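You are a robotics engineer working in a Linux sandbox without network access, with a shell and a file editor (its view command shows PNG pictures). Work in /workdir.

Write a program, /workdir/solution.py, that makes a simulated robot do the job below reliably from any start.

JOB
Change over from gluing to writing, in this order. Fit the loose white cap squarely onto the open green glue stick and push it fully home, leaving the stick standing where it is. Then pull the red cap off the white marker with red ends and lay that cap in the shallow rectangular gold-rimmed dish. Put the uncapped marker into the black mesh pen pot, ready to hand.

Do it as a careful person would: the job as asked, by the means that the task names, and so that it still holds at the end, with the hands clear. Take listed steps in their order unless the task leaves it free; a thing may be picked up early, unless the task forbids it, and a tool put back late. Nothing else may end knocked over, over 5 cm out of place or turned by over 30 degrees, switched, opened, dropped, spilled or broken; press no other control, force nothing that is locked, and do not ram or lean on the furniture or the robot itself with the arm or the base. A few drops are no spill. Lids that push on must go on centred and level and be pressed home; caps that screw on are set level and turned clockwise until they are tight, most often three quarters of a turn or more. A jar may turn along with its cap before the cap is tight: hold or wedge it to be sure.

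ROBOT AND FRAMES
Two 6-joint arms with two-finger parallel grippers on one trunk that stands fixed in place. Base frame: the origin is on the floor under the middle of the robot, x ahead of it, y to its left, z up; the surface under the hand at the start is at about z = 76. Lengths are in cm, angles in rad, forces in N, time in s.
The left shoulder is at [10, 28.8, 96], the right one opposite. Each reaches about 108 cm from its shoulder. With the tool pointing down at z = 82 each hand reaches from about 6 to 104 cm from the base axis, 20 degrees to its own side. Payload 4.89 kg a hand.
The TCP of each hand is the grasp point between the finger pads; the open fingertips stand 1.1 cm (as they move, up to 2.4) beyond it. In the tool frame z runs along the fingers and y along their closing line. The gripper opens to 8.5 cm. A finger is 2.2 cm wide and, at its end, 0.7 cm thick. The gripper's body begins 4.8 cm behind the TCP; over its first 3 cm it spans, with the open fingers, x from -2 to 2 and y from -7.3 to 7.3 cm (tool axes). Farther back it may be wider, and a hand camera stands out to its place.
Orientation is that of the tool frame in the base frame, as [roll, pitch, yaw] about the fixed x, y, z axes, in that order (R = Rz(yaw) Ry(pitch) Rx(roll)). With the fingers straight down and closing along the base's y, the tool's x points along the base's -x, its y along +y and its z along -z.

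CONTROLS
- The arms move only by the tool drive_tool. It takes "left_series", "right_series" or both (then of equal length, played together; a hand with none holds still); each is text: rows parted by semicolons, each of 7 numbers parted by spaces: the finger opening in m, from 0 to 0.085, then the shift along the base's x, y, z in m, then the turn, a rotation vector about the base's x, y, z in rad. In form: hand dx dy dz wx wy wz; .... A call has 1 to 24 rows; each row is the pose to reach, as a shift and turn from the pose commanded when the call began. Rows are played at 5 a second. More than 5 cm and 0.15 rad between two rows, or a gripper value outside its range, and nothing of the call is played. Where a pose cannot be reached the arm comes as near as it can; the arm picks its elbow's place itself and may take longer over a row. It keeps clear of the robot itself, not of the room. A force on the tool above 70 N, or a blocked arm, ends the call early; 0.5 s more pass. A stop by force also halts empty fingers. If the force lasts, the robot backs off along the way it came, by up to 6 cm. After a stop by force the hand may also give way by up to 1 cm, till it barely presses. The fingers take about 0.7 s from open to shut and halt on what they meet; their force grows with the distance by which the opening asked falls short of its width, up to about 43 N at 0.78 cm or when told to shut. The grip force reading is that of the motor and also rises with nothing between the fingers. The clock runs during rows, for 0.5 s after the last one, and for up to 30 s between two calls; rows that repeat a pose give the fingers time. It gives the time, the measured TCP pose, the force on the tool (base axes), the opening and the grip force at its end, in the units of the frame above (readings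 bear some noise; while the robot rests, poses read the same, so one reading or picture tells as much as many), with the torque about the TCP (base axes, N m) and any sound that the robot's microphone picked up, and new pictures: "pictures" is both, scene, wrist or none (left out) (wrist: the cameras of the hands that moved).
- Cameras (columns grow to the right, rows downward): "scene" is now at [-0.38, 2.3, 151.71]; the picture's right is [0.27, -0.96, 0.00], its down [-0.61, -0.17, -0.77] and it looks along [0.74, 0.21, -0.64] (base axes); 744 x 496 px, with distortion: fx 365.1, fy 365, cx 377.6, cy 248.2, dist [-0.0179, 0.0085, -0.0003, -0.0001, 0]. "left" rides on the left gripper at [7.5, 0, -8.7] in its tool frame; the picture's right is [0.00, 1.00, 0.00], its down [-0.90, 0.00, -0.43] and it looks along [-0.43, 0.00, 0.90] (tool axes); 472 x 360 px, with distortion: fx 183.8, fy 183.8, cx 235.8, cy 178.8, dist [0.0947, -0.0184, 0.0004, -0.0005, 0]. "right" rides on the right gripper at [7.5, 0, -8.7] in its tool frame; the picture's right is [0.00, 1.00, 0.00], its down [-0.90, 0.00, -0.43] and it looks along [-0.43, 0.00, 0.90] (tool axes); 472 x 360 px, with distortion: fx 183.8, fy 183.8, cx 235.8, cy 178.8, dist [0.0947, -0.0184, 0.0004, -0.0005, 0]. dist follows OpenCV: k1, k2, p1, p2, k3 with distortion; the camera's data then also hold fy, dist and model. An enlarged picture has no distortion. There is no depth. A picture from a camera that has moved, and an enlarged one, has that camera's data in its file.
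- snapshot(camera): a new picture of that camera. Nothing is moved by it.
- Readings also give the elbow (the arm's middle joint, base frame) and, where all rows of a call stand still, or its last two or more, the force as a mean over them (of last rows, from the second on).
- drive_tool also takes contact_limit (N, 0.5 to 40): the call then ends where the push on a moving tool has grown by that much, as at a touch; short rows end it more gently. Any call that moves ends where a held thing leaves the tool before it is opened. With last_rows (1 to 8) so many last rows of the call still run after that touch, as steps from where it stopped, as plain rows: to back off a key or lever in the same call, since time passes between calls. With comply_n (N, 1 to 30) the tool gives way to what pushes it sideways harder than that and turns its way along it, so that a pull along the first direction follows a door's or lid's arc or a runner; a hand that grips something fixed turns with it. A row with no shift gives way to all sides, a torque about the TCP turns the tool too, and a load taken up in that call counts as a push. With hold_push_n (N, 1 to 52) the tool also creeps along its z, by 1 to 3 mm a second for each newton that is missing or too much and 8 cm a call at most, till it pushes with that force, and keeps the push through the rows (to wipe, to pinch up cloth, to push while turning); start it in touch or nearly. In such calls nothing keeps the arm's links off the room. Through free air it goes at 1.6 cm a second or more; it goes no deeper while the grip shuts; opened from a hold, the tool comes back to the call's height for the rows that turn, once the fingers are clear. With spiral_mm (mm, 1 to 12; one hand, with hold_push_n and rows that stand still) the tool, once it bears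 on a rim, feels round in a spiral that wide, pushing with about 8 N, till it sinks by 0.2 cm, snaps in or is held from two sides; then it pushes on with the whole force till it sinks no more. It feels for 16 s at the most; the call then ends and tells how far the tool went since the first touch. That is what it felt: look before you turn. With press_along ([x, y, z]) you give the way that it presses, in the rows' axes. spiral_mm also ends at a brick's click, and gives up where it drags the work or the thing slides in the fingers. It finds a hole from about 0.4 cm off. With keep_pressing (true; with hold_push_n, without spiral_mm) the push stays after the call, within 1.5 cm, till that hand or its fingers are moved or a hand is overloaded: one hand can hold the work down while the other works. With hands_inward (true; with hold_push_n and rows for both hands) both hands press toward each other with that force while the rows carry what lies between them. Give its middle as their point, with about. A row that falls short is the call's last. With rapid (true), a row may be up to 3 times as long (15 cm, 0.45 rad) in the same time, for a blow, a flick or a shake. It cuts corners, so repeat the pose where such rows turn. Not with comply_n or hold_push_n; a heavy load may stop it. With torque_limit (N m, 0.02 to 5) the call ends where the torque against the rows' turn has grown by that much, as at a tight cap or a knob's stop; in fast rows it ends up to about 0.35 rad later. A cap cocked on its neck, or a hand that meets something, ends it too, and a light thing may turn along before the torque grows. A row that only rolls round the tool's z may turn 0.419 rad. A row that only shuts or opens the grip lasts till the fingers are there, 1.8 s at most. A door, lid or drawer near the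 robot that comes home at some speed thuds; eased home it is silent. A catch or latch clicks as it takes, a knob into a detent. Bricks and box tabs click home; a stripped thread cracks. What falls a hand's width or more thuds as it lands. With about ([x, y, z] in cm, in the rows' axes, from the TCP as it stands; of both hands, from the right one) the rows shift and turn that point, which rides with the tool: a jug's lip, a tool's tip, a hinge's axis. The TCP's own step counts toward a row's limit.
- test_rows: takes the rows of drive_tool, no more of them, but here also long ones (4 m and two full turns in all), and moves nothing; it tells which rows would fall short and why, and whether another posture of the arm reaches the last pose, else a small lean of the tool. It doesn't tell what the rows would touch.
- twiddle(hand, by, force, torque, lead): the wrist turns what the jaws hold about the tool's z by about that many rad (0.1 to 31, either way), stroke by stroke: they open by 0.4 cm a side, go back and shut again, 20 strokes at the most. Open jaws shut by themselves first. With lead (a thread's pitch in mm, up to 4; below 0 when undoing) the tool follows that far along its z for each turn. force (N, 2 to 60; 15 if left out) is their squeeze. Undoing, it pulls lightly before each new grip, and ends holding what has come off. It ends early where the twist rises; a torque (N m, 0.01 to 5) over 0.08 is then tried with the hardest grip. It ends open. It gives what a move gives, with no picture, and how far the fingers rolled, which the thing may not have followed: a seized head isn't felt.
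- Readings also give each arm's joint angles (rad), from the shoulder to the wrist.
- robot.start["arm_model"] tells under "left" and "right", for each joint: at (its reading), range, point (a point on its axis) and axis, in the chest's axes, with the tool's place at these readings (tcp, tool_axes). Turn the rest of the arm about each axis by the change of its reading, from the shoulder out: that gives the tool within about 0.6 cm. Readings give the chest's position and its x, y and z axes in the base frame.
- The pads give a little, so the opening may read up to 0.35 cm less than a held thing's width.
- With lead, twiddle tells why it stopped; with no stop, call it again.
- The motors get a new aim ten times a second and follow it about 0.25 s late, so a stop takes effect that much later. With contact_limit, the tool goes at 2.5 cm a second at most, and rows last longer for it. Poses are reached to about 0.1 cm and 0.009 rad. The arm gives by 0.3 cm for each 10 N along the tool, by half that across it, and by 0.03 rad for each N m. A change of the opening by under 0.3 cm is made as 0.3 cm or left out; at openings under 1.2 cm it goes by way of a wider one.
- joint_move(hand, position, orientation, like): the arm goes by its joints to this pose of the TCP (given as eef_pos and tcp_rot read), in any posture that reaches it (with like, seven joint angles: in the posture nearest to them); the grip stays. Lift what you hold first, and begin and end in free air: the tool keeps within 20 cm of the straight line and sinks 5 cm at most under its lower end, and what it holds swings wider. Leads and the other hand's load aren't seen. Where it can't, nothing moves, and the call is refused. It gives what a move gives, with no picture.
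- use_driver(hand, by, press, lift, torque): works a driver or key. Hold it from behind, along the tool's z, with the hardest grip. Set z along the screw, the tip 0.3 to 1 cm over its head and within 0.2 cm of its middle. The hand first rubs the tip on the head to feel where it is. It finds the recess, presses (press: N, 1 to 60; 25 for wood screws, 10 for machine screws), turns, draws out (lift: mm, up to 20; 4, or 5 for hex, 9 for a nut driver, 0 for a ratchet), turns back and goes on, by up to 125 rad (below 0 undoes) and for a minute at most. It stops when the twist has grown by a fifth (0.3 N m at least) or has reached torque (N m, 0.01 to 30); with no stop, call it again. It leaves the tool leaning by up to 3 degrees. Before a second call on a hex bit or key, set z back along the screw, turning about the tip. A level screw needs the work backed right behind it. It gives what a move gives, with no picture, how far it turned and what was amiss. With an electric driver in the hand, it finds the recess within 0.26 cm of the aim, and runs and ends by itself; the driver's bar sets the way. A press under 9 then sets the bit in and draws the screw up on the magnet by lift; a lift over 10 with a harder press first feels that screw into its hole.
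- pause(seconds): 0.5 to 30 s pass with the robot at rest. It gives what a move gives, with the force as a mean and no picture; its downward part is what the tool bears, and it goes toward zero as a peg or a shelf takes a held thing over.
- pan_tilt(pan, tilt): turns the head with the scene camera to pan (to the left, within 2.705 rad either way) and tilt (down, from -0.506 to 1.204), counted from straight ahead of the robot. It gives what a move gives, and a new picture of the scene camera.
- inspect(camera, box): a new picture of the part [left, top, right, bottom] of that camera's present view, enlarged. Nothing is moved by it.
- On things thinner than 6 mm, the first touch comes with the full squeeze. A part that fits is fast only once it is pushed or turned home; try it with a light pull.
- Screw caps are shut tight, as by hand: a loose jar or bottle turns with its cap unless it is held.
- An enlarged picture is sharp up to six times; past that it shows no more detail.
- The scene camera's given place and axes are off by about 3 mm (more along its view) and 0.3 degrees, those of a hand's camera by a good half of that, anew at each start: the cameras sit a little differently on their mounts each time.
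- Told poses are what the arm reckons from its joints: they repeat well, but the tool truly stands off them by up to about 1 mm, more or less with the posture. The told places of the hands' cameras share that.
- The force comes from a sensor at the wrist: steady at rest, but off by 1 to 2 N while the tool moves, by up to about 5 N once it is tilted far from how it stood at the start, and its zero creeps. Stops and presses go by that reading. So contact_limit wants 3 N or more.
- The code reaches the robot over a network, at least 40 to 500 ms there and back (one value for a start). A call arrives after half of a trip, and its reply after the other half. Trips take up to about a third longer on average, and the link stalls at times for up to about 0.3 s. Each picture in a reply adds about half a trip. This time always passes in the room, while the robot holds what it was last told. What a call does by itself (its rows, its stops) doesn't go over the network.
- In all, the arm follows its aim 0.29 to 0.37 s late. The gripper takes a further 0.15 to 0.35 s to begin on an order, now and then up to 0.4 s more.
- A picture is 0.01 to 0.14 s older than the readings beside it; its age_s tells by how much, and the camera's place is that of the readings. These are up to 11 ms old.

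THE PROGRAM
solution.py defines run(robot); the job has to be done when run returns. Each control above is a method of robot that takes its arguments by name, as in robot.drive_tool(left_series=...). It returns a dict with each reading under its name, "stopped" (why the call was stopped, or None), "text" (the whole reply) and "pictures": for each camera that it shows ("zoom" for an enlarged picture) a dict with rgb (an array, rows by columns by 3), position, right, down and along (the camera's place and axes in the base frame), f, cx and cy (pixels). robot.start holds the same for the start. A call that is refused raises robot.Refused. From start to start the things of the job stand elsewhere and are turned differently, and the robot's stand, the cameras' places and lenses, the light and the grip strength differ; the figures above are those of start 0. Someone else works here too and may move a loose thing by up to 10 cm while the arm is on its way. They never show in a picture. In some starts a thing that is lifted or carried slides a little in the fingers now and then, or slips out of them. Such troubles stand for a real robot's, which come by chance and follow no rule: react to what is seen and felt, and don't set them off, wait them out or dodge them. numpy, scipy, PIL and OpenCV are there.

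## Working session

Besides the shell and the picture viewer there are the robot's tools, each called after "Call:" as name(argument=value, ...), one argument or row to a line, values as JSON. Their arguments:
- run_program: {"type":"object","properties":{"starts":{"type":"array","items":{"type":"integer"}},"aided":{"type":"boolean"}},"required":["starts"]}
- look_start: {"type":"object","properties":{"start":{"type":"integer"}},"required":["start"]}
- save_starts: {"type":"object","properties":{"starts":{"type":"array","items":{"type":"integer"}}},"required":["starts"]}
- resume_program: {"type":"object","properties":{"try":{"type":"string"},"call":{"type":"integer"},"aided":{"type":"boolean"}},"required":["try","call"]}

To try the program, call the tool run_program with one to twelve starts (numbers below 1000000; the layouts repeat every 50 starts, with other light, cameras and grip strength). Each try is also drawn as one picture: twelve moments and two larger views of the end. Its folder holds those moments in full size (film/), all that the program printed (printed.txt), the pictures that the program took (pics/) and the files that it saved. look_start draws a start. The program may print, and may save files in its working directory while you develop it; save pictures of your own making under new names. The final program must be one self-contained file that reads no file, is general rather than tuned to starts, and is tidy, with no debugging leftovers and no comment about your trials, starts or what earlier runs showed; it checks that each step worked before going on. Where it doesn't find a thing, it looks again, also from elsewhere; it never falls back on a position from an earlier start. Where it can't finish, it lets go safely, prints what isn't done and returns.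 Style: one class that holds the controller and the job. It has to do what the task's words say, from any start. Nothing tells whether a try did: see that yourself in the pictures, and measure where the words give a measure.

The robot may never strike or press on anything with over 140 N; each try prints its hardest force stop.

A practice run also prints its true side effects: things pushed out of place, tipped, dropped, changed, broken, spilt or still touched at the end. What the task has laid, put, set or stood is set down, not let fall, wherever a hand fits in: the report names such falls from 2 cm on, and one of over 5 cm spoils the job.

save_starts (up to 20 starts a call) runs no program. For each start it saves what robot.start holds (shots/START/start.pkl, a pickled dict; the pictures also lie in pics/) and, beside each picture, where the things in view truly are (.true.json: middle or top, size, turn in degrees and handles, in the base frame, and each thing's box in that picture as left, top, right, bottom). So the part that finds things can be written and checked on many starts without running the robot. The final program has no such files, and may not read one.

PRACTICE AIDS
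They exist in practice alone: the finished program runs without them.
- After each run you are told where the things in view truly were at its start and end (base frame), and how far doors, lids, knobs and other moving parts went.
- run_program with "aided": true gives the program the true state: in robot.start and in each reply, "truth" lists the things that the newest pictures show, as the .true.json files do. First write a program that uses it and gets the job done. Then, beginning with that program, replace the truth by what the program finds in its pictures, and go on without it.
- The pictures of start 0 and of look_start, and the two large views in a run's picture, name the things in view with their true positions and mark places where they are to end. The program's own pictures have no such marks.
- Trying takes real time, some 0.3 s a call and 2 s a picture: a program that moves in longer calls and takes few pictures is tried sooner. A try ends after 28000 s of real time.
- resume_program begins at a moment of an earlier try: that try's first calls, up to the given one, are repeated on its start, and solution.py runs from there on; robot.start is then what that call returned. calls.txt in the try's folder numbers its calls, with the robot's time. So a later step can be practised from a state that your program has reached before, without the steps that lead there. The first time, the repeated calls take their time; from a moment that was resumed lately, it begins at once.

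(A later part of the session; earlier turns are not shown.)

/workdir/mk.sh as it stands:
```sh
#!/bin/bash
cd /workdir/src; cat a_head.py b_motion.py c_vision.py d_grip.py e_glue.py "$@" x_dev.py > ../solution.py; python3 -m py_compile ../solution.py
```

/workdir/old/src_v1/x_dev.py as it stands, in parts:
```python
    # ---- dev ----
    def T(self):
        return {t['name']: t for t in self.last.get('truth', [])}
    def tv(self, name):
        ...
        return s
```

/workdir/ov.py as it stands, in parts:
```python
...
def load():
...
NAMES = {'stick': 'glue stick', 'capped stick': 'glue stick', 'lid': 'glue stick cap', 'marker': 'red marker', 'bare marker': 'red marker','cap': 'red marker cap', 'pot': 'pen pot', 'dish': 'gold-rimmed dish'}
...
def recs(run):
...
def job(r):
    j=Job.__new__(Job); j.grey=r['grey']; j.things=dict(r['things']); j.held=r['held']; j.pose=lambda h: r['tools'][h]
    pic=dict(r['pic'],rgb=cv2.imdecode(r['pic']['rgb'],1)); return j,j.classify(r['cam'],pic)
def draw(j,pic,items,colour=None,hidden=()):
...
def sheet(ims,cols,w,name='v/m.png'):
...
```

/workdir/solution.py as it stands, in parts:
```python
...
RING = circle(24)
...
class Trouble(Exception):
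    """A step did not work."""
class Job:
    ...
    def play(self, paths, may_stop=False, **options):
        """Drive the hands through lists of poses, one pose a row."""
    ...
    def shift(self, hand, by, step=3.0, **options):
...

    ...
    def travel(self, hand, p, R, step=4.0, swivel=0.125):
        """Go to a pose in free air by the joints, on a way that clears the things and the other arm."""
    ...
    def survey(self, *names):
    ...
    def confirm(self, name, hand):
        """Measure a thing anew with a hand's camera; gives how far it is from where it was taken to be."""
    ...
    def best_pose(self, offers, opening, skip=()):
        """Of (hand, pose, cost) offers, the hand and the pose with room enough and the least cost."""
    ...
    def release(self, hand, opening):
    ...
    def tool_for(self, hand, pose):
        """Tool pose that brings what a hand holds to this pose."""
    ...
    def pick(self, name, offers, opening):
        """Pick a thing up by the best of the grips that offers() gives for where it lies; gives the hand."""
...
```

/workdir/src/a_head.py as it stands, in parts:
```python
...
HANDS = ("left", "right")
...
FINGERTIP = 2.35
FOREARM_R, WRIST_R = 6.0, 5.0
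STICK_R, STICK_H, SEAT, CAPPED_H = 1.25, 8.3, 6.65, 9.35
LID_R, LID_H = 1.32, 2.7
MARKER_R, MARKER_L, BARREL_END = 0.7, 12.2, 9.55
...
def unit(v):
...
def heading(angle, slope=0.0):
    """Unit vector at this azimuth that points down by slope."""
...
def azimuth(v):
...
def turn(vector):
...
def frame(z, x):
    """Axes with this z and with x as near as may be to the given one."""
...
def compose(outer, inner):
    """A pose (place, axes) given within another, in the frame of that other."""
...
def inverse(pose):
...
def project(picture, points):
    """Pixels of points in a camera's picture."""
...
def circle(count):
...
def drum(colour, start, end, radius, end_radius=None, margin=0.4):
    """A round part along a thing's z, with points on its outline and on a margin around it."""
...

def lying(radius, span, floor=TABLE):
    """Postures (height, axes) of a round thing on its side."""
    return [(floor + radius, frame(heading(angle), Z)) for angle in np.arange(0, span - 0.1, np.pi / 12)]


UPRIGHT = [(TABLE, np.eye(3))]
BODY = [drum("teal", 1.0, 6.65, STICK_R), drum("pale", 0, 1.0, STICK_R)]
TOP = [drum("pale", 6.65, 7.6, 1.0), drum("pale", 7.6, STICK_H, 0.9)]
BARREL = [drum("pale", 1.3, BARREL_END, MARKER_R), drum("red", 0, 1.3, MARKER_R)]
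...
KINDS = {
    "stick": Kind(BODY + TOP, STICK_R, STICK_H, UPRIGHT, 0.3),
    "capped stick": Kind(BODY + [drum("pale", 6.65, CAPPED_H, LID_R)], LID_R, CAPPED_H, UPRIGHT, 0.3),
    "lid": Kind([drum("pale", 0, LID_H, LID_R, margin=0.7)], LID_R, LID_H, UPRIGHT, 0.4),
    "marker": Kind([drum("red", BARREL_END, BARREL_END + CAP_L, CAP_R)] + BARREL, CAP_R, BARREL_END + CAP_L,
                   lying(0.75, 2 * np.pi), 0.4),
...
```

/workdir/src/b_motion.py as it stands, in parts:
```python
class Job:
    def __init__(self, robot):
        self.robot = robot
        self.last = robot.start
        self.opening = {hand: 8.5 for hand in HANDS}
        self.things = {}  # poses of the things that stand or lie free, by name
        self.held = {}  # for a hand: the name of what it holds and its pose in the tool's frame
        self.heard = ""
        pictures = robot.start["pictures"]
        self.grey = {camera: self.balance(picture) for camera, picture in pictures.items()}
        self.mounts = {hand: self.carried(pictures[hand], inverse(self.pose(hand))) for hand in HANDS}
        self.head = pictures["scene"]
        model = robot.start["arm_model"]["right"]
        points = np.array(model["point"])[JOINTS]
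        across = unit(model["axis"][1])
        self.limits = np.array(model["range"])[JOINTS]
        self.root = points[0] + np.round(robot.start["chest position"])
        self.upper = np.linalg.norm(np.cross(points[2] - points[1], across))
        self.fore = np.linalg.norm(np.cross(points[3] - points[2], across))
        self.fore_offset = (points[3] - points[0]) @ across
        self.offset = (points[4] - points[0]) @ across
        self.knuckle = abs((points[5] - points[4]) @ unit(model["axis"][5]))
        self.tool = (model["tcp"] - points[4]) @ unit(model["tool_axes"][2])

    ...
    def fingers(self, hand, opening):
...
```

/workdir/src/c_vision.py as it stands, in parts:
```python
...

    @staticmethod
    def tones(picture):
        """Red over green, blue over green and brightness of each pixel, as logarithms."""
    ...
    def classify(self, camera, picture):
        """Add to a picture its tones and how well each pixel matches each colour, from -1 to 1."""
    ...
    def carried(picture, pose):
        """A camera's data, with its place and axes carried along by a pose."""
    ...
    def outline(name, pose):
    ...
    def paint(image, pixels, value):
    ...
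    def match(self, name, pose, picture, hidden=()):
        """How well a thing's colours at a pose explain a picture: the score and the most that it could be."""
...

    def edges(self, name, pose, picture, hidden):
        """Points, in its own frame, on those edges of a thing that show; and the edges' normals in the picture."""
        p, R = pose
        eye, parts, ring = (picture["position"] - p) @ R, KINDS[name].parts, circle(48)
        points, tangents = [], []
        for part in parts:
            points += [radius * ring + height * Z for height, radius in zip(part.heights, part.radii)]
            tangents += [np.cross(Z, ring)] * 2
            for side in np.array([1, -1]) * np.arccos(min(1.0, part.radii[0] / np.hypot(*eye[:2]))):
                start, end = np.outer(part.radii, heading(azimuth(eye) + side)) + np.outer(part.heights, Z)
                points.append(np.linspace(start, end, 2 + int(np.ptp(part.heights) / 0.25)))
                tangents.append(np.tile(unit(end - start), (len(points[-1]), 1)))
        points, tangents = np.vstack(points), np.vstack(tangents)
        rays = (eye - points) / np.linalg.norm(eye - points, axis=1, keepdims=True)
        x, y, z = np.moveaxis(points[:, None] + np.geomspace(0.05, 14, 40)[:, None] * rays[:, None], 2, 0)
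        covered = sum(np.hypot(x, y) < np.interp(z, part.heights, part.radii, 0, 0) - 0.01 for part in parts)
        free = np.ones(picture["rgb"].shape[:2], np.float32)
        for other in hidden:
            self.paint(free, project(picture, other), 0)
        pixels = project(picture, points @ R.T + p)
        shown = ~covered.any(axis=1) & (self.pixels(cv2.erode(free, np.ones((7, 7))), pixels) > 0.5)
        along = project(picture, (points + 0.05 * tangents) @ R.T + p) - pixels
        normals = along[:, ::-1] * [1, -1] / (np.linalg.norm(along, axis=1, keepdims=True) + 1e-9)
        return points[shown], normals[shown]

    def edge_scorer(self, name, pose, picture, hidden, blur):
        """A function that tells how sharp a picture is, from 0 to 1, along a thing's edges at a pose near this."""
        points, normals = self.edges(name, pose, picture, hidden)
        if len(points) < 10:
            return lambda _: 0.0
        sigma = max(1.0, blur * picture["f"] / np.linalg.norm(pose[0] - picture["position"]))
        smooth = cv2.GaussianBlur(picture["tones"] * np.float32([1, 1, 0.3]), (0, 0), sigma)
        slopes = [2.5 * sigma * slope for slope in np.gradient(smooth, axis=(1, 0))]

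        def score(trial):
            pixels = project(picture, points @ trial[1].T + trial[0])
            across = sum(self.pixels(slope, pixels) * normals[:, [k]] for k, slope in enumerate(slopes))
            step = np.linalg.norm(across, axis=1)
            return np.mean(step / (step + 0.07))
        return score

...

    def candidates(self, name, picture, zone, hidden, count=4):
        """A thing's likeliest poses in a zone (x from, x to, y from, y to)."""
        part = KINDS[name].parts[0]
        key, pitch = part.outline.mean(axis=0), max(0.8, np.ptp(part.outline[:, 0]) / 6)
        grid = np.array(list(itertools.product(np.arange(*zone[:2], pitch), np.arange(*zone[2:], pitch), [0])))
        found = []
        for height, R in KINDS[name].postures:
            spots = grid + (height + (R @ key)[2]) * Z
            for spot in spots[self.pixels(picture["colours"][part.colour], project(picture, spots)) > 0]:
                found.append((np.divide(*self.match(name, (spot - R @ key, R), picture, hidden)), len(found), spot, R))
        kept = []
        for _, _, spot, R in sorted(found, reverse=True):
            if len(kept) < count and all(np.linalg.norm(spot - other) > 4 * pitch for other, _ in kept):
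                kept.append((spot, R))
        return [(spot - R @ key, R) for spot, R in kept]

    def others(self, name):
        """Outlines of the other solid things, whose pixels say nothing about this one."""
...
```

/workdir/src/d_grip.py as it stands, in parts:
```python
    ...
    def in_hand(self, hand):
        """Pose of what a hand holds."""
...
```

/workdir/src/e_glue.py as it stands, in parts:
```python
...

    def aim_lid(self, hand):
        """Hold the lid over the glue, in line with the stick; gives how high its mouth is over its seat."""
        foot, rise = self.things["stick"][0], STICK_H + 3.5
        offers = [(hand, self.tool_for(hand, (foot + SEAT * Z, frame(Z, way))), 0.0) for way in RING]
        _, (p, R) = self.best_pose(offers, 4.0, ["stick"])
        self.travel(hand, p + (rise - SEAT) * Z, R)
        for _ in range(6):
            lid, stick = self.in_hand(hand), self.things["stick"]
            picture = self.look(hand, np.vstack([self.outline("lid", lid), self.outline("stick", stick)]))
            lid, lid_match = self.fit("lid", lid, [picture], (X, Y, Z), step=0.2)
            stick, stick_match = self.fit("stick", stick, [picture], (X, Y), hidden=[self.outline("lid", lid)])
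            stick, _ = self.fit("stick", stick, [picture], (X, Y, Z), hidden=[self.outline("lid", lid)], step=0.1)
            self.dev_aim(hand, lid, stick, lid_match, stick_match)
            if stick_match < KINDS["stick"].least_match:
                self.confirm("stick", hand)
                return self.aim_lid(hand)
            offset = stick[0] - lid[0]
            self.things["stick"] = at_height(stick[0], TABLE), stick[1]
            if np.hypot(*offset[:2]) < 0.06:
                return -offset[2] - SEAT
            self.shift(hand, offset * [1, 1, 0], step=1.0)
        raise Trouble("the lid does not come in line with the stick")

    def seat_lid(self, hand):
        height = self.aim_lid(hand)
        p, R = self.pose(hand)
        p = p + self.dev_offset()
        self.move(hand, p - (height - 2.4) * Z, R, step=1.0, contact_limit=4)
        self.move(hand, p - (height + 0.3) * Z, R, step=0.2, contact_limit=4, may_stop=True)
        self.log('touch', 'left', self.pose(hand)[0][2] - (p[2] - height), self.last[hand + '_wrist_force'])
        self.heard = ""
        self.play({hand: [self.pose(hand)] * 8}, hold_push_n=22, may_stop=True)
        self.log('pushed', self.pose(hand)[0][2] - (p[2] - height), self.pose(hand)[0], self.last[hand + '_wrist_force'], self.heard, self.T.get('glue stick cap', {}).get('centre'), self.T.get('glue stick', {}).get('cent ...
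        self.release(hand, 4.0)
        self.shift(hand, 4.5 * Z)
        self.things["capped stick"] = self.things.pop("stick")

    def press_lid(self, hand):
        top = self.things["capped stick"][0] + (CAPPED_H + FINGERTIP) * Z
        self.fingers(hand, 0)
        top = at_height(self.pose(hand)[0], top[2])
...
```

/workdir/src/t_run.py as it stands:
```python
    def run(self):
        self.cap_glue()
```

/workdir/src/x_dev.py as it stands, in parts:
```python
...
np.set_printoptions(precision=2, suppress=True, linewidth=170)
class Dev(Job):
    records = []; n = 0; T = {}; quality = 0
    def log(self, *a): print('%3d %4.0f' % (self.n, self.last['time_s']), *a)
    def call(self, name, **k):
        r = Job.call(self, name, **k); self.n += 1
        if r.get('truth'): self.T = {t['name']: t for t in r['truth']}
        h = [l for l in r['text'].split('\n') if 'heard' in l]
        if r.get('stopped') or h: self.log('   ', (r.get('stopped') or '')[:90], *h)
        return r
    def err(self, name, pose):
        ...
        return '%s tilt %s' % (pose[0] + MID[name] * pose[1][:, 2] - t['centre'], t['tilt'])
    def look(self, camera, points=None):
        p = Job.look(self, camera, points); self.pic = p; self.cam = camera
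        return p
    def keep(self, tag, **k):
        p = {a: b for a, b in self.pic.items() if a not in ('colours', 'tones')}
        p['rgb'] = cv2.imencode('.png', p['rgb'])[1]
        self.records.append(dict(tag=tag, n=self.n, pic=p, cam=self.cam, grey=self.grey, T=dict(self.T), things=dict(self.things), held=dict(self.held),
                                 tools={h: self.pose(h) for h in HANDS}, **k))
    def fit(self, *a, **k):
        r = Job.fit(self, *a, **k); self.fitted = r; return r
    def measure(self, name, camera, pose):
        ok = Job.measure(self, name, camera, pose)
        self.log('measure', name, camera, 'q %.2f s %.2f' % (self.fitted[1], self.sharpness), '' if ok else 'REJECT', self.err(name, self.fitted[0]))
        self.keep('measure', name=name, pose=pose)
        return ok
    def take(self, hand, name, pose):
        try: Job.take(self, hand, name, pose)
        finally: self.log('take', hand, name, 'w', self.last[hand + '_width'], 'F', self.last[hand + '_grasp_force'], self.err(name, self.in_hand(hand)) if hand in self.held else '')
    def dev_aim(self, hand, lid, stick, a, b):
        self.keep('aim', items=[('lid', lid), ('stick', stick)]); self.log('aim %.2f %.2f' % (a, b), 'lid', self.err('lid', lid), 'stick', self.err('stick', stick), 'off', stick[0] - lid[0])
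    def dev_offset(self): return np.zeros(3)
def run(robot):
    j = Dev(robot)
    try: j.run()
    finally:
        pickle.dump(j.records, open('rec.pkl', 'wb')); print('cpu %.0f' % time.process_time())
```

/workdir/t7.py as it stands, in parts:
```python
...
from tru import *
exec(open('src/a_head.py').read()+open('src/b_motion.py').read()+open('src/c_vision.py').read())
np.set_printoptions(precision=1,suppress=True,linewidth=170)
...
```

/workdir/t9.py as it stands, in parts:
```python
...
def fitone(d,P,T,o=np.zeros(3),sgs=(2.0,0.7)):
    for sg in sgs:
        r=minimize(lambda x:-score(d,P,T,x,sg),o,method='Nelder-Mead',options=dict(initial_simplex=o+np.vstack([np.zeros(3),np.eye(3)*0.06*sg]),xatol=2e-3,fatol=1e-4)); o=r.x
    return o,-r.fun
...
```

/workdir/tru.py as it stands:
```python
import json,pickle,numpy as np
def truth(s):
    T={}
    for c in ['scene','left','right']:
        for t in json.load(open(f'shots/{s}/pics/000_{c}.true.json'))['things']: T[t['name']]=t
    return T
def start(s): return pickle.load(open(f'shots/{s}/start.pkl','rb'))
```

```bash
cd /workdir; python3 - <<'EOF'
s=open('src/a_head.py').read()
s=s.replace('''def lying(''','''def strokes(segments):
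    """Points about 0.25 cm apart on straight edges, and the edges' directions there."""
    rows = [[*point, *unit(end - start)] for start, end in np.array(segments)
            for point in np.linspace(start, end, 4 + int(np.linalg.norm(end - start) / 0.25))[1:-1]]
    return np.hsplit(np.array(rows), 2)


def pad_edges():
    """The edges of the open fingers' pads that a hand's camera sees, in the tool's frame."""
    tip, base, near, far, face, inner, outer = 0.91, -2.55, 1.01, -0.93, 4.24, 4.47, 5.03
    side = [(near, inner, tip), (near, outer, tip), (near, outer, base), (near, inner, base), (near, inner, tip)]
    rim = [(near, face, tip), (far, face, tip), (far, face, base)]
    one = np.array([*zip(side, side[1:]), *zip(rim, rim[1:])])
    return strokes([*one, *one * [1, -1, 1]])


def lying(''')
open('src/a_head.py','w').write(s)

s=open('src/b_motion.py').read()
s=s.replace('''        self.head = pictures["scene"]
''','''        self.mount_error = {hand: self.calibrate(hand, pictures[hand]) for hand in HANDS}
        self.head = pictures["scene"]
''')
open('src/b_motion.py','w').write(s)

s=open('src/c_vision.py').read()
a=s.index('    def look(self'); b=s.index('    @staticmethod\n    def outline')
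s=s[:a]+'''    def look(self, camera, points=None):
        """A classified picture of all that a camera sees, or an enlarged one of these points."""
        if points is None:
            picture = self.call("snapshot", camera=camera)["pictures"][camera]
        else:
            view = self.head if camera == "scene" else self.carried(self.mounts[camera], self.pose(camera))
            size = np.array(view["rgb"].shape[1::-1])
            pixels = project(view, points)
            half = size / 2 * np.clip(np.max((np.ptp(pixels, axis=0) + 24) / size), 1 / 6, 0.8)
            middle = np.clip((pixels.min(axis=0) + pixels.max(axis=0)) / 2, half, size - half)
            box = [int(edge) for edge in (*(middle - half), *(middle + half))]
            picture = self.call("inspect", camera=camera, box=box)["pictures"]["zoom"]
        if camera in HANDS:
            picture = dict(picture, position=picture["position"] + self.pose(camera)[1] @ self.mount_error[camera])
        return self.classify(camera, picture)

    def calibrate(self, hand, picture):
        """How far a hand's camera sits off its told place, in the tool's frame, judged by the open fingers."""
        picture, pose = self.classify(hand, picture), self.pose(hand)
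        for blur in (0.14, 0.05):
            score = self.edge_scorer(pad_edges(), pose, picture, blur)
            pose = self.climb(score, pose, (X, Y, Z), (), 0.0, blur, 0.004)
        return (self.pose(hand)[0] - pose[0]) @ pose[1]

'''+s[b:]
a=s.index('    def edges(self'); b=s.index('    def candidates(')
s=s[:a]+'''    def edges(self, name, pose, picture, hidden):
        """Points on those edges of a round thing that show, and the edges' directions, in its own frame."""
        p, R = pose
        eye, parts, ring = (picture["position"] - p) @ R, KINDS[name].parts, circle(48)
        points, tangents = strokes([
            np.outer(part.radii, heading(azimuth(eye) + side)) + np.outer(part.heights, Z) for part in parts
            for side in np.array([1, -1]) * np.arccos(min(1.0, part.radii[0] / np.hypot(*eye[:2])))])
        rims = [radius * ring + height * Z for part in parts for height, radius in zip(part.heights, part.radii)]
        points, tangents = np.vstack([points] + rims), np.vstack([tangents] + [np.cross(Z, ring)] * len(rims))
        rays = (eye - points) / np.linalg.norm(eye - points, axis=1, keepdims=True)
        x, y, z = np.moveaxis(points[:, None] + np.geomspace(0.05, 14, 40)[:, None] * rays[:, None], 2, 0)
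        covered = sum(np.hypot(x, y) < np.interp(z, part.heights, part.radii, 0, 0) - 0.01 for part in parts)
        free = np.ones(picture["rgb"].shape[:2], np.float32)
        for other in hidden:
            self.paint(free, project(picture, other), 0)
        free = self.pixels(cv2.erode(free, np.ones((7, 7))), project(picture, points @ R.T + p))
        shown = ~covered.any(axis=1) & (free > 0.5)
        return points[shown], tangents[shown]

    def edge_scorer(self, edges, pose, picture, blur):
        """A function that tells how sharp a picture is, from 0 to 1, along edges at a pose near this one."""
        points, tangents = edges
        if len(points) < 10:
            return lambda _: 0.0
        before, after = (project(picture, (points + reach * tangents) @ pose[1].T + pose[0]) for reach in (0, 0.05))
        normals = (after - before)[:, ::-1] * [1, -1] / (np.linalg.norm(after - before, axis=1, keepdims=True) + 1e-9)
        sigma = max(0.7, blur * picture["f"] / np.linalg.norm(pose[0] - picture["position"]))
        smooth = cv2.GaussianBlur(picture["tones"] * np.float32([1, 1, 0.3]), (0, 0), sigma)
        slopes = [2.5 * sigma * slope for slope in np.gradient(smooth, axis=(1, 0))]

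        def score(trial):
            pixels = project(picture, points @ trial[1].T + trial[0])
            across = sum(self.pixels(slope, pixels) * normals[:, [k]] for k, slope in enumerate(slopes))
            step = np.linalg.norm(across, axis=1)
            return np.mean(step / (step + 0.07))
        return score

    @staticmethod
    def climb(score, pose, shifts, turns, half, step, finest):
        """Shift a thing along the given axes, and turn it about the point half along its z, to its best score."""
        moves = np.array([[*v, 0, 0, 0] for v in shifts] + [[0, 0, 0, *v / (half or 6.0)] for v in turns])

        def moved(amounts):
            move = amounts @ moves
            R = turn(move[3:]) @ pose[1]
            return pose[0] + move[:3] + half * (pose[1] - R)[:, 2], R

        axes = np.eye(len(moves))
        single = [sign * axis for axis in axes for sign in (1, -1)]
        double = [a * s + b * t for a, b in itertools.combinations(axes, 2) for s in (0.7, -0.7) for t in (0.7, -0.7)]
        best, value = np.zeros(len(moves)), score(pose)
        for _ in range(120):
            for ways in (single, double):
                trials = [(score(moved(best + step * way)), best + step * way) for way in ways]
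                result, amounts = max(trials, key=lambda trial: trial[0], default=(value, best))
                if result > value:
                    best, value = amounts, result
                    break
            else:
                step /= 2
                if step < finest:
                    break
        return moved(best)

    def fit(self, name, pose, pictures, shifts=(X, Y), turns=(), hidden=(), guesses=()):
        """Fit a thing to pictures by its colours and its edges; gives its pose and how well it matches."""
        def colours(trial):
            return np.sum([self.match(name, trial, picture, hidden) for picture in pictures], axis=0)

        def climb(score, start, step, finest):
            return self.climb(score, start, shifts, turns, KINDS[name].length / 2, step, finest)

        poses = [climb(lambda trial: colours(trial)[0], pose, 0.5, 0.03), *guesses]
        self.sharpness = 1.0
        for blur in () if name in ("pot", "dish") else (0.1, 0.035):
            scorers = [self.edge_scorer(self.edges(name, poses[0], picture, hidden), poses[0], picture, blur)
                       for picture in pictures]

            def sharpness(trial):
                return np.mean([scorer(trial) for scorer in scorers])

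            poses = sorted((climb(sharpness, start, blur, blur / 10) for start in poses), key=sharpness)[::-1][:3]
            self.sharpness = sharpness(poses[0])
        return poses[0], np.divide(*colours(poses[0]))

    def check_hold(self, hand, picture=None, hidden=()):
        """Measure how a thing lies between the fingers; gives how far it is from where it was taken to be."""
        name, before = self.held[hand][0], self.in_hand(hand)
        x, y, z = self.pose(hand)[1].T
        picture = picture or self.look(hand, self.outline(name, before))
        guesses = [(before[0] + a * x + b * z, before[1]) for a in (-0.4, 0, 0.4) for b in (-0.8, -0.4, 0, 0.4, 0.8)]
        pose, _ = self.fit(name, before, [picture], (x, z), [y], hidden, guesses)
        self.held[hand] = name, compose(inverse(self.pose(hand)), pose)
        return np.linalg.norm(self.outline(name, pose) - self.outline(name, before), axis=1).max()

'''+s[b:]
open('src/c_vision.py','w').write(s)
s=open('src/x_dev.py').read()
s=s.replace("def log(self, *a): print('%3d %4.0f' % (self.n, self.last['time_s']), *a)","def log(self, *a): print('%3d %4.0f' % (self.n, self.last['time_s']), *a, file=LOG, flush=True)")
s=s.replace("class Dev(Job):","LOG = open('log.txt', 'w')\nclass Dev(Job):").replace("print('cpu %.0f' % time.process_time())","j.log('cpu %.0f' % time.process_time())")
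s=s.replace("    def dev_aim(","""    def check_hold(self, hand, *a, **k):
        name, before = self.held[hand][0], self.in_hand(hand)
        d = Job.check_hold(self, hand, *a, **k); p, R = self.held[hand][1]
        self.log('hold', hand, name, 'moved %.2f q %.2f s %.2f' % (d, self.fitted[1], self.sharpness), p, 'ang %.1f' % np.degrees(np.arctan2(R[0, 2], R[2, 2])), 'err', self.err(name, self.in_hand(hand)))
        self.keep('hold', hand=hand, name=name, before=before, items=[(name, self.in_hand(hand))])
        return d
    def dev_aim(""")
open('src/x_dev.py','w').write(s)
EOF
cat > t10.py <<'EOF'
from ov import *
from tru import *
off=pickle.load(open('v/off.pkl','rb')); E=[]
for s in range(40):
    class R: start=start(s)
    j=Job(R); E+=[j.mount_error[h]+off[s,h] for h in HANDS]
E=np.array(E); print(E.mean(0),E.std(0),np.abs(E).max(0))
for run in ('023_start0','024_start1','024_start9','024_start2'):
    s=int(run[9:]); k=0
    for r in recs(run):
        if r['cam']=='left' and run=='024_start2': print((r['pic']['position']-r['tools']['left'][0])@r['tools']['left'][1])
        if r['tag']=='aim' and k<2:
            k+=1; j,pic=job(r); T=r['tools']['left']; pic['position']=pic['position']-T[1]@off[s,'left']
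            st=j.things['stick']; st,q=j.fit('stick',st,[pic],hidden=j.others('stick'))
            d=j.check_hold('left',pic); p,Rr=j.held['left'][1]
            print(run,'lid',err(r,'lid',j.in_hand('left')),p,'%.1f s%.2f'%(np.degrees(np.arctan2(-Rr[0,2],-Rr[2,2])),j.sharpness),r['T']['glue stick cap']['tilt'],'stick',err(r,'stick',st))
EOF
time python3 t10.py
```

```text
[0. 0. 0.] [0.   0.   0.01] [0.01 0.01 0.03]
023_start0 lid [ 0.23 -0.29 -0.42] [0.1  0.   3.35] 1.1 s0.49 0 stick [ 0.17 -0.03  0.05]
024_start1 lid [ 0.16 -0.17 -0.53] [-0.27  0.    2.72] 1.2 s0.61 2 stick [0.02 0.02 0.05]
024_start1 lid [ 0.18 -0.23 -0.58] [-0.32  0.    2.75] 1.7 s0.65 2 stick [0.02 0.02 0.05]
024_start9 lid [ 0.56 -0.55 -2.62] [-1.23  0.    5.35] -27.8 s0.64 1 stick [-0.06  0.06  0.05]
024_start9 lid [ 0.55 -0.48 -1.49] [-0.41  0.    4.36] 7.0 s0.51 1 stick [-0.04  0.08  0.05]
[ 7.57 -0.05 -8.71]
[ 7.57 -0.02 -8.7 ]
[ 7.58 -0.04 -8.73]
024_start2 lid [ 0.86 -0.24 -1.12] [-0.89 -0.    3.79] -1.3 s0.53 0 stick [-0.01 -0.07  0.05]
[ 7.57 -0.02 -8.73]
024_start2 lid [ 0.83 -0.19 -1.06] [-0.84  0.    3.74] -0.6 s0.53 0 stick [ 0.01 -0.06  0.05]
[ 7.59 -0.05 -8.74]
real	0m6.483s
user	0m6.211s
sys	0m0.408s
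```

```bash
cd /workdir; cat > t11.py <<'EOF'
from ov import *
off=pickle.load(open('v/off.pkl','rb')); ims=[]
for run in ('023_start0','024_start1','024_start9','024_start2'):
    s=int(run[9:]); r=[r for r in recs(run) if r['tag']=='aim'][0]
    j,pic=job(r); T=r['tools']['left']; pic['position']=pic['position']-T[1]@off[s,'left']
    c=np.array(r['T']['glue stick cap']['centre']); rel=(c-T[0])@T[1]; pose=(T[0]+T[1]@(rel*[1,0,1])-1.35*Z,np.eye(3))
    u=project(pic,c)[0].astype(int); a=int(pic['f']*0.19)
    t=pic['tones']*np.float32([1,1,0.3]); g=np.sqrt(sum((x**2).sum(2) for x in np.gradient(cv2.GaussianBlur(t,(0,0),1.2),axis=(0,1))))*3
    g=np.dstack([(255*g/(g+0.07)).astype(np.uint8)]*3); sl=np.s_[max(u[1]-a,0):u[1]+a,u[0]-a:u[0]+a]
    ims+=[draw(j,pic,[('lid',pose)])[sl],g[sl]]; print(r['T']['glue stick cap']['size'],rel)
sheet([cv2.resize(i,(700,int(700*i.shape[0]/i.shape[1])),interpolation=cv2.INTER_CUBIC) for i in ims],4,380)
EOF
python3 t11.py
```

```text
[2.7, 2.6, 2.7] [ 0.43 -0.04  1.58]
[2.7, 2.6, 2.7] [-0.07 -0.05  0.84]
[2.7, 2.6, 2.7] [0.17 0.   1.53]
[2.7, 2.6, 2.7] [0.03 0.02 1.32]
```

View /workdir/v/m.png

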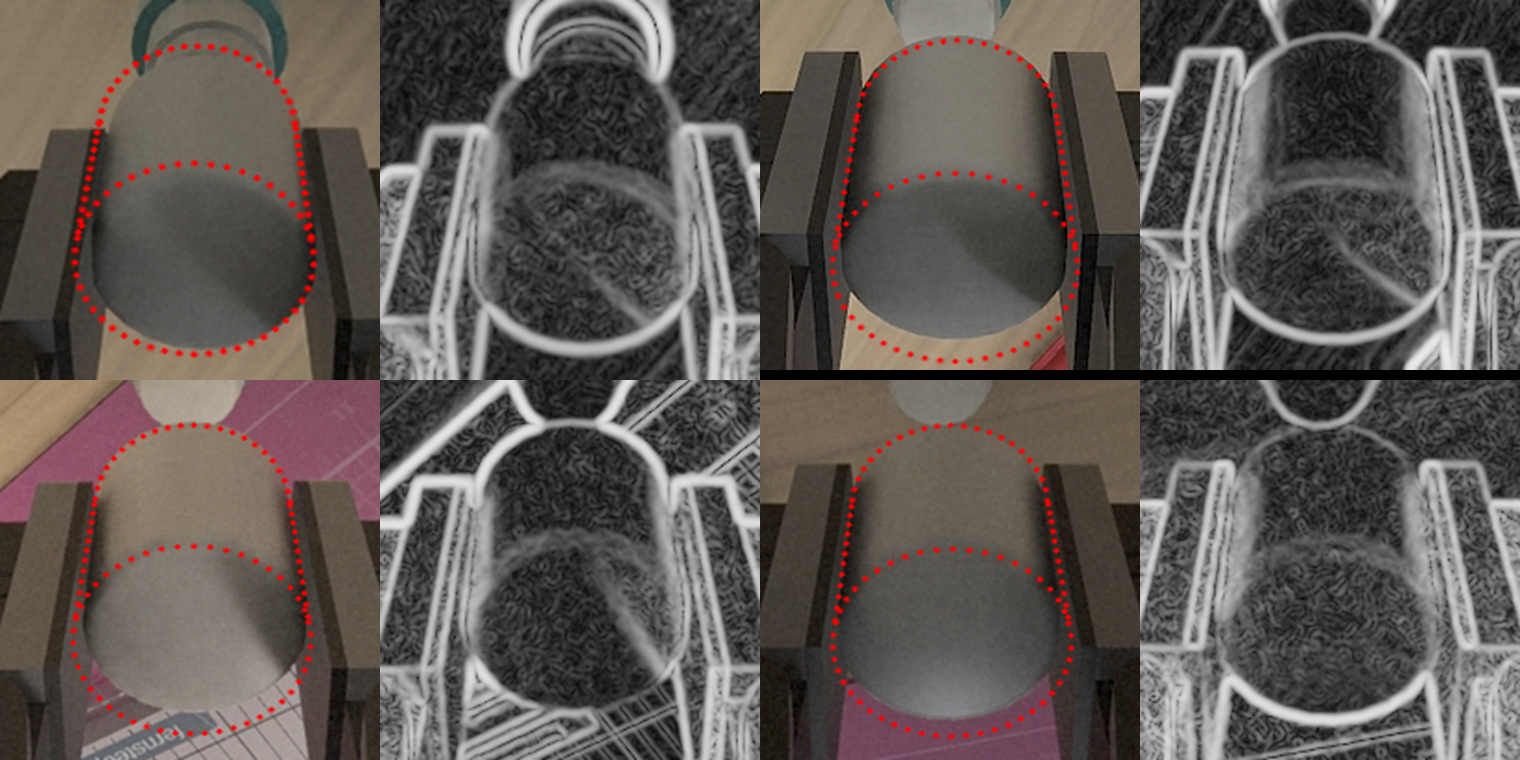

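```bash
cd /workdir; cat > t12.py <<'EOF'
from ov import *
from scipy.optimize import minimize
off=pickle.load(open('v/off.pkl','rb')); D=[];S=[]
for run in ('023_start0','024_start1','024_start9','024_start2'):
    for r in recs(run):
        if r['cam']=='left' and NAMES.get(r.get('name'),'glue stick') in r['T']:
            j,pic=job(r); T=r['tools']['left']; pic['position']=pic['position']-T[1]@off[int(run[9:]),'left']
            if r.get('name')=='lid': D.append((j,pic,j.fit('lid',r['pose'],[pic])[0],r))
            if r.get('name','stick')=='stick': S.append((j,pic,j.fit('stick',j.things['stick'],[pic],hidden=j.others('stick'))[0],r))
def tune(name,D,make,x0):
    def f(x):
        KINDS[name]=KINDS[name]._replace(parts=make(x)); tot=0
        for j,pic,pose,r in D:
            sc=j.edge_scorer(j.edges(name,pose,pic,j.others(name)),pose,pic,0.03); tot+=sc(j.climb(sc,pose,(X,Y),(),1,0.03,0.006))
        return -tot/len(D)
    x0=np.array(x0); print(f(x0)); r=minimize(f,x0,method='Nelder-Mead',options=dict(initial_simplex=x0+np.vstack([0*x0,-0.06*np.eye(len(x0))]),xatol=0.008,fatol=1e-3,maxfev=90)); print(name,r.x,r.fun)
tune('lid',D,lambda x:[drum('pale',0,x[2],x[0],x[1])],[1.32,1.28,2.66])
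tune('stick',S[:8],lambda x:[drum('teal',x[0],x[1],x[2]),drum('pale',0,x[0],x[2]),drum('pale',x[1],x[3],x[4]),drum('pale',x[3],x[5],x[6])],[1.0,6.65,1.25,7.6,1.0,8.3,0.9])
EOF
time python3 t12.py
```

```text
-0.5785469173087887
lid [1.31 1.29 2.45] -0.6341126276206619
-0.5463196195235125
stick [1.25 6.58 1.24 7.62 0.99 8.19 0.85] -0.5844575849164597
real	0m10.606s
user	0m9.501s
sys	0m1.080s
```

```bash
cd /workdir; python3 - <<'EOF'
s=open('src/a_head.py').read()
s=s.replace('''BODY = [drum("teal", 1.0, 6.65, STICK_R), drum("pale", 0, 1.0, STICK_R)]
TOP = [drum("pale", 6.65, 7.6, 1.0), drum("pale", 7.6, STICK_H, 0.9)]''','''BODY = [drum("teal", 1.25, SEAT, STICK_R), drum("pale", 0, 1.25, STICK_R)]
TOP = [drum("pale", SEAT, 7.6, 1.0), drum("pale", 7.6, STICK_H - 0.1, 0.86)]''')
s=s.replace('drum("pale", 6.65, CAPPED_H, LID_R)','drum("pale", SEAT, CAPPED_H - LID_DOME, LID_R)').replace('drum("pale", 0, LID_H, LID_R, margin=0.7)','drum("pale", 0, LID_H - LID_DOME, LID_R, margin=0.7)')
s=s.replace('LID_R, LID_H = 1.32, 2.7','LID_R, LID_H, LID_DOME = 1.3, 2.7, 0.22').replace('1.25, 8.3, 6.65, 9.35','1.25, 8.3, 6.62, 9.35')
open('src/a_head.py','w').write(s)
s=open('src/c_vision.py').read()
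s=s.replace('''        pose, _ = self.fit(name, before, [picture], (x, z), [y], hidden, guesses)
''','''        turns = [y] if "marker" in name else []
        pose, _ = self.fit(name, before, [picture], (x, z), turns, [*hidden, *self.finger_outlines(hand)], guesses)
''')
s=s.replace('''    def check_hold(''','''    def finger_outlines(self, hand):
        """Corners of the finger pads, with the rim of shade that they throw on what they hold."""
        p, R = self.pose(hand)
        half = self.last[hand + "_width"] / 2
        corners = np.array(list(itertools.product((-1.1, 1.1), (0.85 * half, half + 0.8), (-4.0, FINGERTIP))))
        return [(corners * [1, side, 1]) @ R.T + p for side in (1, -1)]

    def check_hold(''')
open('src/c_vision.py','w').write(s)
s=open('ov.py').read()
s=s.replace("j.held=r['held'];","j.held=dict(r['held']); j.last=r.get('last',{'left_width':2.6});")
open('ov.py','w').write(s)
s=open('src/x_dev.py').read()
s=s.replace("tools={h:","last={k: v for k, v in self.last.items() if 'width' in k}, tools={h:")
open('src/x_dev.py','w').write(s)
EOF
sed -i "s/^for s in range(40):/for s in range(2):/; /if r\['cam'\]=='left' and run/d" t10.py; python3 t10.py
```

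```text
[ 0.01 -0.   -0.01] [0. 0. 0.] [0.01 0.   0.01]
023_start0 lid [ 0.16 -0.18 -0.06] [0.2  0.   2.99] -0.2 s0.44 0 stick [ 0.16 -0.02  0.05]
024_start1 lid [ 0.21 -0.25 -3.18] [-0.38  0.    5.38] 0.0 s0.37 2 stick [0.   0.05 0.05]
024_start1 lid [ 0.01  0.05 -0.02] [-0.03  0.    2.19] 0.0 s0.53 2 stick [0.01 0.03 0.05]
024_start9 lid [-0.02  0.02 -0.06] [0.21 0.   2.94] 0.3 s0.57 1 stick [-0.08  0.07  0.05]
024_start9 lid [-0.18  0.22  0.31] [0.43 0.   2.56] 0.3 s0.58 1 stick [-0.06  0.1   0.05]
024_start2 lid [-0.01 -0.02  0.01] [0.03 0.   2.66] -0.1 s0.55 0 stick [-0.04 -0.06  0.05]
024_start2 lid [0.   0.02 0.02] [ 0.02 -0.    2.66] -0.1 s0.56 0 stick [-0.01 -0.06  0.05]
```

```bash
cd /workdir; python3 - <<'EOF'
s=open('src/c_vision.py').read()
a=s.index('        poses = [climb(lambda trial'); b=s.index('    def finger_outlines')
s=s[:a]+'''        def sharpness(near, blur):
            scorers = [self.edge_scorer(self.edges(name, near, picture, hidden), near, picture, blur)
                       for picture in pictures]
            return lambda trial: np.mean([scorer(trial) for scorer in scorers])

        if guesses:
            pose = max(guesses, key=sharpness(pose, 0.05))
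        else:
            pose = climb(lambda trial: colours(trial)[0], pose, 0.5, 0.03)
        self.sharpness = 1.0
        for blur in () if name in ("pot", "dish") else (0.05, 0.035) if guesses else (0.1, 0.035):
            score = sharpness(pose, blur)
            pose = climb(score, pose, blur, blur / 10)
            self.sharpness = score(pose)
        return pose, np.divide(*colours(pose))

'''+s[b:]
a=s.index('        guesses = [(before[0]'); b=s.index('        self.held[hand] = name, compose(inverse(self.pose(hand)), pose)')
s=s[:a]+'''        hidden = [*hidden, *self.finger_outlines(hand)]
        if "marker" in name:
            pose, _ = self.fit(name, before, [picture], (x, z), [y], hidden)
        else:
            guesses = [(before[0] + a * x + b * z, before[1])
                       for a in np.arange(-0.7, 0.71, 0.05) for b in np.arange(-1.2, 1.21, 0.1)]
            pose, _ = self.fit(name, before, [picture], (x, z), (), hidden, guesses)
'''+s[b:]
s=s.replace('''            across = sum(self.pixels(slope, pixels) * normals[:, [k]] for k, slope in enumerate(slopes))
            step = np.linalg.norm(across, axis=1)
''','''            rightward, downward = (self.pixels(slope, pixels) for slope in slopes)
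            across = np.linalg.norm(rightward * normals[:, :1] + downward * normals[:, 1:], axis=1)
            along = np.linalg.norm(rightward * normals[:, 1:] - downward * normals[:, :1], axis=1)
            step = np.maximum(across - along, 0)
''')
open('src/c_vision.py','w').write(s)
EOF
sed -i "s/^for s in range(2):/for s in range(40):/; s/ and k<2//" t10.py; time python3 t10.py
```

```text
[ 0.01 -0.    0.01] [0.01 0.   0.02] [0.02 0.01 0.05]
023_start0 lid [ 0.24 -0.31 -0.24] [0.04 0.   3.17] -0.2 s0.34 0 stick [ 0.16 -0.02  0.05]
024_start1 lid [ 0.    0.09 -0.01] [0.  0.  2.2] 0.0 s0.46 2 stick [0.01 0.04 0.05]
024_start1 lid [-0.    0.07 -0.01] [-0.01  0.    2.18] 0.0 s0.49 2 stick [0.01 0.03 0.05]
024_start1 lid [-0.02  0.08 -0.03] [-0.   -0.    2.23] 0.0 s0.49 2 stick [0.02 0.05 0.05]
024_start1 lid [-0.01  0.05 -0.03] [-0.05  0.    2.2 ] 0.0 s0.50 2 stick [0.01 0.03 0.05]
024_start1 lid [ 0.05  0.05 -0.05] [-0.04  0.    2.22] 0.0 s0.50 2 stick [0.02 0.02 0.05]
024_start9 lid [ 0.01 -0.01 -0.12] [0.17 0.   3.  ] 0.3 s0.48 1 stick [-0.08  0.08  0.05]
024_start9 lid [-0.03  0.07 -0.08] [0.22 0.   2.96] 0.3 s0.54 1 stick [-0.06  0.1   0.05]
024_start9 lid [-0.    0.04 -0.15] [ 0.16 -0.    3.01] 0.3 s0.50 1 stick [-0.04  0.08  0.05]
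024_start9 lid [ 0.02 -0.02 -0.18] [ 0.09 -0.    3.08] 0.3 s0.46 1 stick [-0.03  0.07  0.05]
024_start9 lid [-0.01  0.08 -0.1 ] [0.17 0.   3.01] 0.3 s0.49 1 stick [-0.04  0.1   0.05]
024_start9 lid [ 0.02  0.07 -0.13] [0.17 0.   3.03] 0.3 s0.47 1 stick [-0.03  0.08  0.05]
024_start2 lid [ 0.02 -0.03 -0.04] [ 0.   -0.    2.71] -0.1 s0.49 0 stick [-0.03 -0.06  0.05]
024_start2 lid [ 0.03  0.01 -0.02] [-0.01  0.    2.7 ] -0.1 s0.49 0 stick [-0.   -0.06  0.05]
real	0m7.074s
user	0m6.425s
sys	0m0.530s
```

```bash
cd /workdir; python3 - <<'EOF'
s=open('src/e_glue.py').read()
a=s.index('    def aim_lid')
s=s[:a]+'''    def aim_lid(self, hand):
        """Hold the lid over the glue, in line with the stick; gives the tool's pose with the lid on its seat."""
        for _ in range(6):
            seat = self.things["stick"][0] + SEAT * Z
            p, R = self.tool_for(hand, (seat, self.in_hand(hand)[1]))
            if np.linalg.norm(p + 6 * Z - self.pose(hand)[0]) > 3:
                offers = [(hand, self.tool_for(hand, (seat, frame(Z, way))), 0.0) for way in RING]
                _, (p, R) = self.best_pose(offers, 4.0, ["stick"])
                self.travel(hand, p + 6 * Z, R)
            else:
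                self.move(hand, p + 6 * Z, R, step=1.0)
            lid, stick = self.outline("lid", self.in_hand(hand)), self.things["stick"]
            picture = self.look(hand, np.vstack([lid, self.outline("stick", stick)]))
            stick, quality = self.fit("stick", stick, [picture], hidden=[lid])
            if quality < KINDS["stick"].least_match:
                self.confirm("stick", hand)
                continue
            self.things["stick"] = stick
            self.check_hold(hand, picture, [self.outline("stick", stick)])
            self.dev_aim(hand, self.in_hand(hand), stick, quality, 0)
            if np.hypot(*(stick[0] - self.in_hand(hand)[0])[:2]) < 0.2:
                return self.tool_for(hand, (stick[0] + SEAT * Z, self.in_hand(hand)[1]))
        raise Trouble("the lid does not come in line with the stick")

    def feel_down(self, hand, p, R, above, below):
        """Go straight down toward a pose, slowly near it, until something is felt; gives how far above it."""
        reply = self.move(hand, p + above * Z, R, step=1.0, contact_limit=5, may_stop=True)
        if not reply["stopped"]:
            reply = self.move(hand, p - below * Z, R, step=0.2, contact_limit=4, may_stop=True)
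        return self.pose(hand)[0][2] - p[2] if reply["stopped"] else -np.inf

    def press(self, hand, force):
        self.play({hand: [self.pose(hand)] * 8}, hold_push_n=force, may_stop=True)

    def seat_lid(self, hand):
        for attempt in range(3):
            p, R = self.aim_lid(hand)
            height = self.feel_down(hand, p + self.dev_offset(attempt), R, 2.2, 0.6)
            self.log('touch %.2f' % height, self.last[hand + '_wrist_force'])
            if -0.6 < height < 0.6:
                break
            self.shift(hand, 4 * Z, step=1.0)
        else:
            raise Trouble("the lid does not go onto the stick")
        self.heard = ""
        self.press(hand, 24)
        self.log('pushed %.2f' % (self.pose(hand)[0][2] - p[2]), self.last[hand + '_wrist_force'], self.T.get('glue stick cap', {}).get('centre'), self.T.get('glue stick', {}).get('centre'))
        self.release(hand, 4.0)
        self.shift(hand, 6 * Z, step=1.5)
        self.things["capped stick"] = self.things.pop("stick")
        self.confirm("capped stick", hand)
        return "snap" in self.heard

    def press_lid(self, hand):
        """Push the lid home from above with shut fingers, and check that its top is as low as it should be."""
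        top = self.things["capped stick"][0] + (CAPPED_H + FINGERTIP) * Z
        _, (p, R) = self.best_pose([(hand, (top, frame(-Z, way)), 0.0) for way in RING], 0.0, ["capped stick"])
        self.opening[hand] = 0.0
        self.travel(hand, p + 3 * Z, R)
        if abs(self.feel_down(hand, p, R, 1.2, 0.5)) < 1.0:
            self.press(hand, 28)
        height = self.pose(hand)[0][2] - p[2]
        self.log('top %.2f' % height)
        self.shift(hand, 5 * Z, step=1.5)
        if abs(height) > 0.25:
            raise Trouble("the lid is not home")

    def cap_glue(self):
        self.survey("stick", "marker", "pot", "lid")
        hand = self.pick("lid", self.lid_grips, 5.0)
        if not self.seat_lid(hand):
            self.press_lid(hand)

'''
open('src/e_glue.py','w').write(s)
s=open('src/x_dev.py').read()
s=s.replace("def dev_offset(self): return np.zeros(3)","def dev_offset(self, attempt): return np.zeros(3)")
open('src/x_dev.py','w').write(s)
EOF
./mk.sh t_run.py; sed -i "s/def dev_offset(self, attempt): return np.zeros(3)/def dev_offset(self, attempt): return X * (0.2 if abs(self.T['glue stick']['centre'][0] - 71.9) < 0.3 else [0.5, 0.33, 0][attempt])/" solution.py
cat > lg.sh <<'EOF'
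#!/bin/bash
# lg.sh pattern run...
p=$1; shift; for d in "$@"; do for r in runs/${d}*; do echo "== $r"; grep -E "$p" $r/log.txt | cut -c1-200; done; done
EOF
chmod +x lg.sh
```

```text
(no output)
```

Call:
run_program(
  starts=[9,3],
  aided=true,
)

```text
start 9: the program crashed; ended at 33 s after 18 calls; force stops 0; side effects: none; picture: runs/025_start9/film.png
truly, at the start (base frame, cm): glue stick middle [71.9, 29.7, 80.1], turned 17.0 degrees; red marker middle [65.1, 14.1, 76.8], turned 0.0 degrees; gold-rimmed dish middle [120.8, 5.7, 77.1], turned -90.0 degrees; pen pot middle [71.1, -42.7, 80.9], turned 115.0 degrees; glue stick cap middle [67.0, 32.0, 77.3], turned -90.0 degrees; red marker cap middle [65.2, 19.4, 76.8], turned 0.0 degrees
truly, at the end (base frame, cm): glue stick middle [71.9, 29.7, 80.1], turned 17.0 degrees; red marker middle [65.1, 14.1, 76.8], turned 0.0 degrees; gold-rimmed dish middle [120.8, 5.7, 77.1], turned -90.0 degrees; pen pot middle [71.1, -42.7, 80.9], turned 115.0 degrees; glue stick cap middle [60.9, 43.5, 77.3], turned 21.0 degrees; red marker cap middle [65.2, 19.4, 76.8], turned 0.0 degrees; big sheet of black cardstock middle [95.2, 35.2, 76.6], its own corners [[89.8, 52.1, 76.4], [77.6, 37.7, 76.3], [100.6, 18.4, 77.7], [112.8, 32.7, 76.5]], 100% lying open; orange wheel-print strip middle [95.6, 43.5, 76.5], its own corners [[87.5, 49.6, 76.4], [102.3, 35.8, 76.5], [103.8, 37.5, 76.5], [89.0, 51.3, 76.4]], 100% lying open; swing-out ruler middle [100.0, 21.4, 77.2], turned to 0.0 degrees (shut 0.0, open 90.0); pink craft mat middle [102.0, 28.1, 76.1], turned -90.0 degrees; paper trimmer middle [96.8, 11.3, 77.4], turned -102.0 degrees; trimmer rail middle [94.3, 5.8, 77.8], turned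 to -0.0 degrees (shut 0.0, open 100.0); gold button middle [88.5, 0.1, 76.8], turned -90.0 degrees; gold button middle [88.9, -1.0, 77.1], turned 46.0 degrees; gold button middle [88.6, -2.0, 77.4], turned 97.0 degrees; black-edged photo panel middle [107.0, 32.3, 76.4], its own corners [[101.3, 43.5, 76.4], [101.4, 21.1, 76.3], [112.6, 21.1, 76.3], [112.5, 43.5, 76.4]], 100% lying open
truly, parts that move: swing-out ruler turns from 0 (shut) to 90 (open) degrees: 0 at the start, 0 to 0 on the way, 0 at the end; trimmer rail turns from 0 (shut) to 100 (open) degrees: -0 at the start, -0 to -0 on the way, -0 at the end
Traceback (most recent call last):
  File "solution.py", line 890, in run
    try: j.run()
         ~~~~~^^
  File "solution.py", line 839, in run
    self.cap_glue()
    ~~~~~~~~~~~~~^^
  File "solution.py", line 834, in cap_glue
    hand = self.pick("lid", self.lid_grips, 5.0)
  File "solution.py", line 752, in pick
    self.shift(hand, HOVER * Z, step=2.0)
    ~~~~~~~~~~^^^^^^^^^^^^^^^^^^^^^^^^^^^
  File "solution.py", line 344, in shift
    return self.move(hand, self.pose(hand)[0] + by, step=step, **options)
           ~~~~~~~~~^^^^^^^^^^^^^^^^^^^^^^^^^^^^^^^^^^^^^^^^^^^^^^^^^^^^^
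  File "solution.py", line 341, in move
    return self.play({hand: self.line(now, (p, now[1] if R is None else R), step, swivel)}, **options)
           ~~~~~~~~~^^^^^^^^^^^^^^^^^^^^^^^^^^^^^^^^^^^^^^^^^^^^^^^^^^^^^^^^^^^^^^^^^^^^^^^^^^^^^^^^^^
  File "solution.py", line 317, in play
    raise Trouble(reply["stopped"])
<run_path>.Trouble: stopped in row 7 (left hand): the held thing left the tool; the commanded pose is now the measured one

start 3: the program ran to its end; ended at 74 s after 37 calls; force stops 0; side effects: none; picture: runs/025_start3/film.png
truly, at the start (base frame, cm): glue stick middle [56.9, 37.8, 80.1], turned -134.0 degrees; red marker middle [60.1, 9.1, 76.8], turned 0.0 degrees; gold-rimmed dish middle [115.8, 0.7, 77.1], turned -90.0 degrees; pen pot middle [53.9, -17.9, 80.9], turned 68.0 degrees
truly, at the end (base frame, cm): glue stick middle [57.0, 37.8, 80.1], turned -135.0 degrees; red marker middle [60.1, 9.1, 76.8], turned 0.0 degrees; gold-rimmed dish middle [115.8, 0.7, 77.1], turned -90.0 degrees; pen pot middle [53.9, -17.9, 80.9], turned 68.0 degrees; glue stick cap middle [57.0, 37.8, 84.0], turned -76.0 degrees; red marker cap middle [60.2, 14.4, 76.8], turned 0.0 degrees; orange wheel-print strip middle [90.6, 38.6, 76.5], its own corners [[82.5, 44.6, 76.4], [97.3, 30.8, 76.5], [98.8, 32.5, 76.5], [84.0, 46.3, 76.4]], 100% lying open; big sheet of black cardstock middle [90.2, 30.2, 76.6], its own corners [[84.8, 47.1, 76.4], [72.6, 32.7, 76.3], [95.6, 13.4, 77.7], [107.8, 27.7, 76.5]], 100% lying open; fern card middle [86.8, 59.9, 76.3], its own corners [[80.5, 60.7, 76.0], [84.3, 54.1, 76.3], [93.1, 59.2, 76.2], [89.4, 65.8, 76.0]], 100% lying open; beach snapshot middle [75.5, 73.0, 76.2], its own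 corners [[69.9, 80.2, 76.0], [71.0, 65.1, 76.0], [81.1, 65.8, 76.0], [80.1, 80.9, 76.1]], 100% lying open; black compass die-cut middle [95.2, 53.3, 76.3], turned -93.0 degrees
truly, parts that move: swing-out ruler turns from 0 (shut) to 90 (open) degrees: 0 at the start, 0 to 0 on the way, 0 at the end; trimmer rail turns from 0 (shut) to 100 (open) degrees: -0 at the start, -0 to -0 on the way, -0 at the end
```

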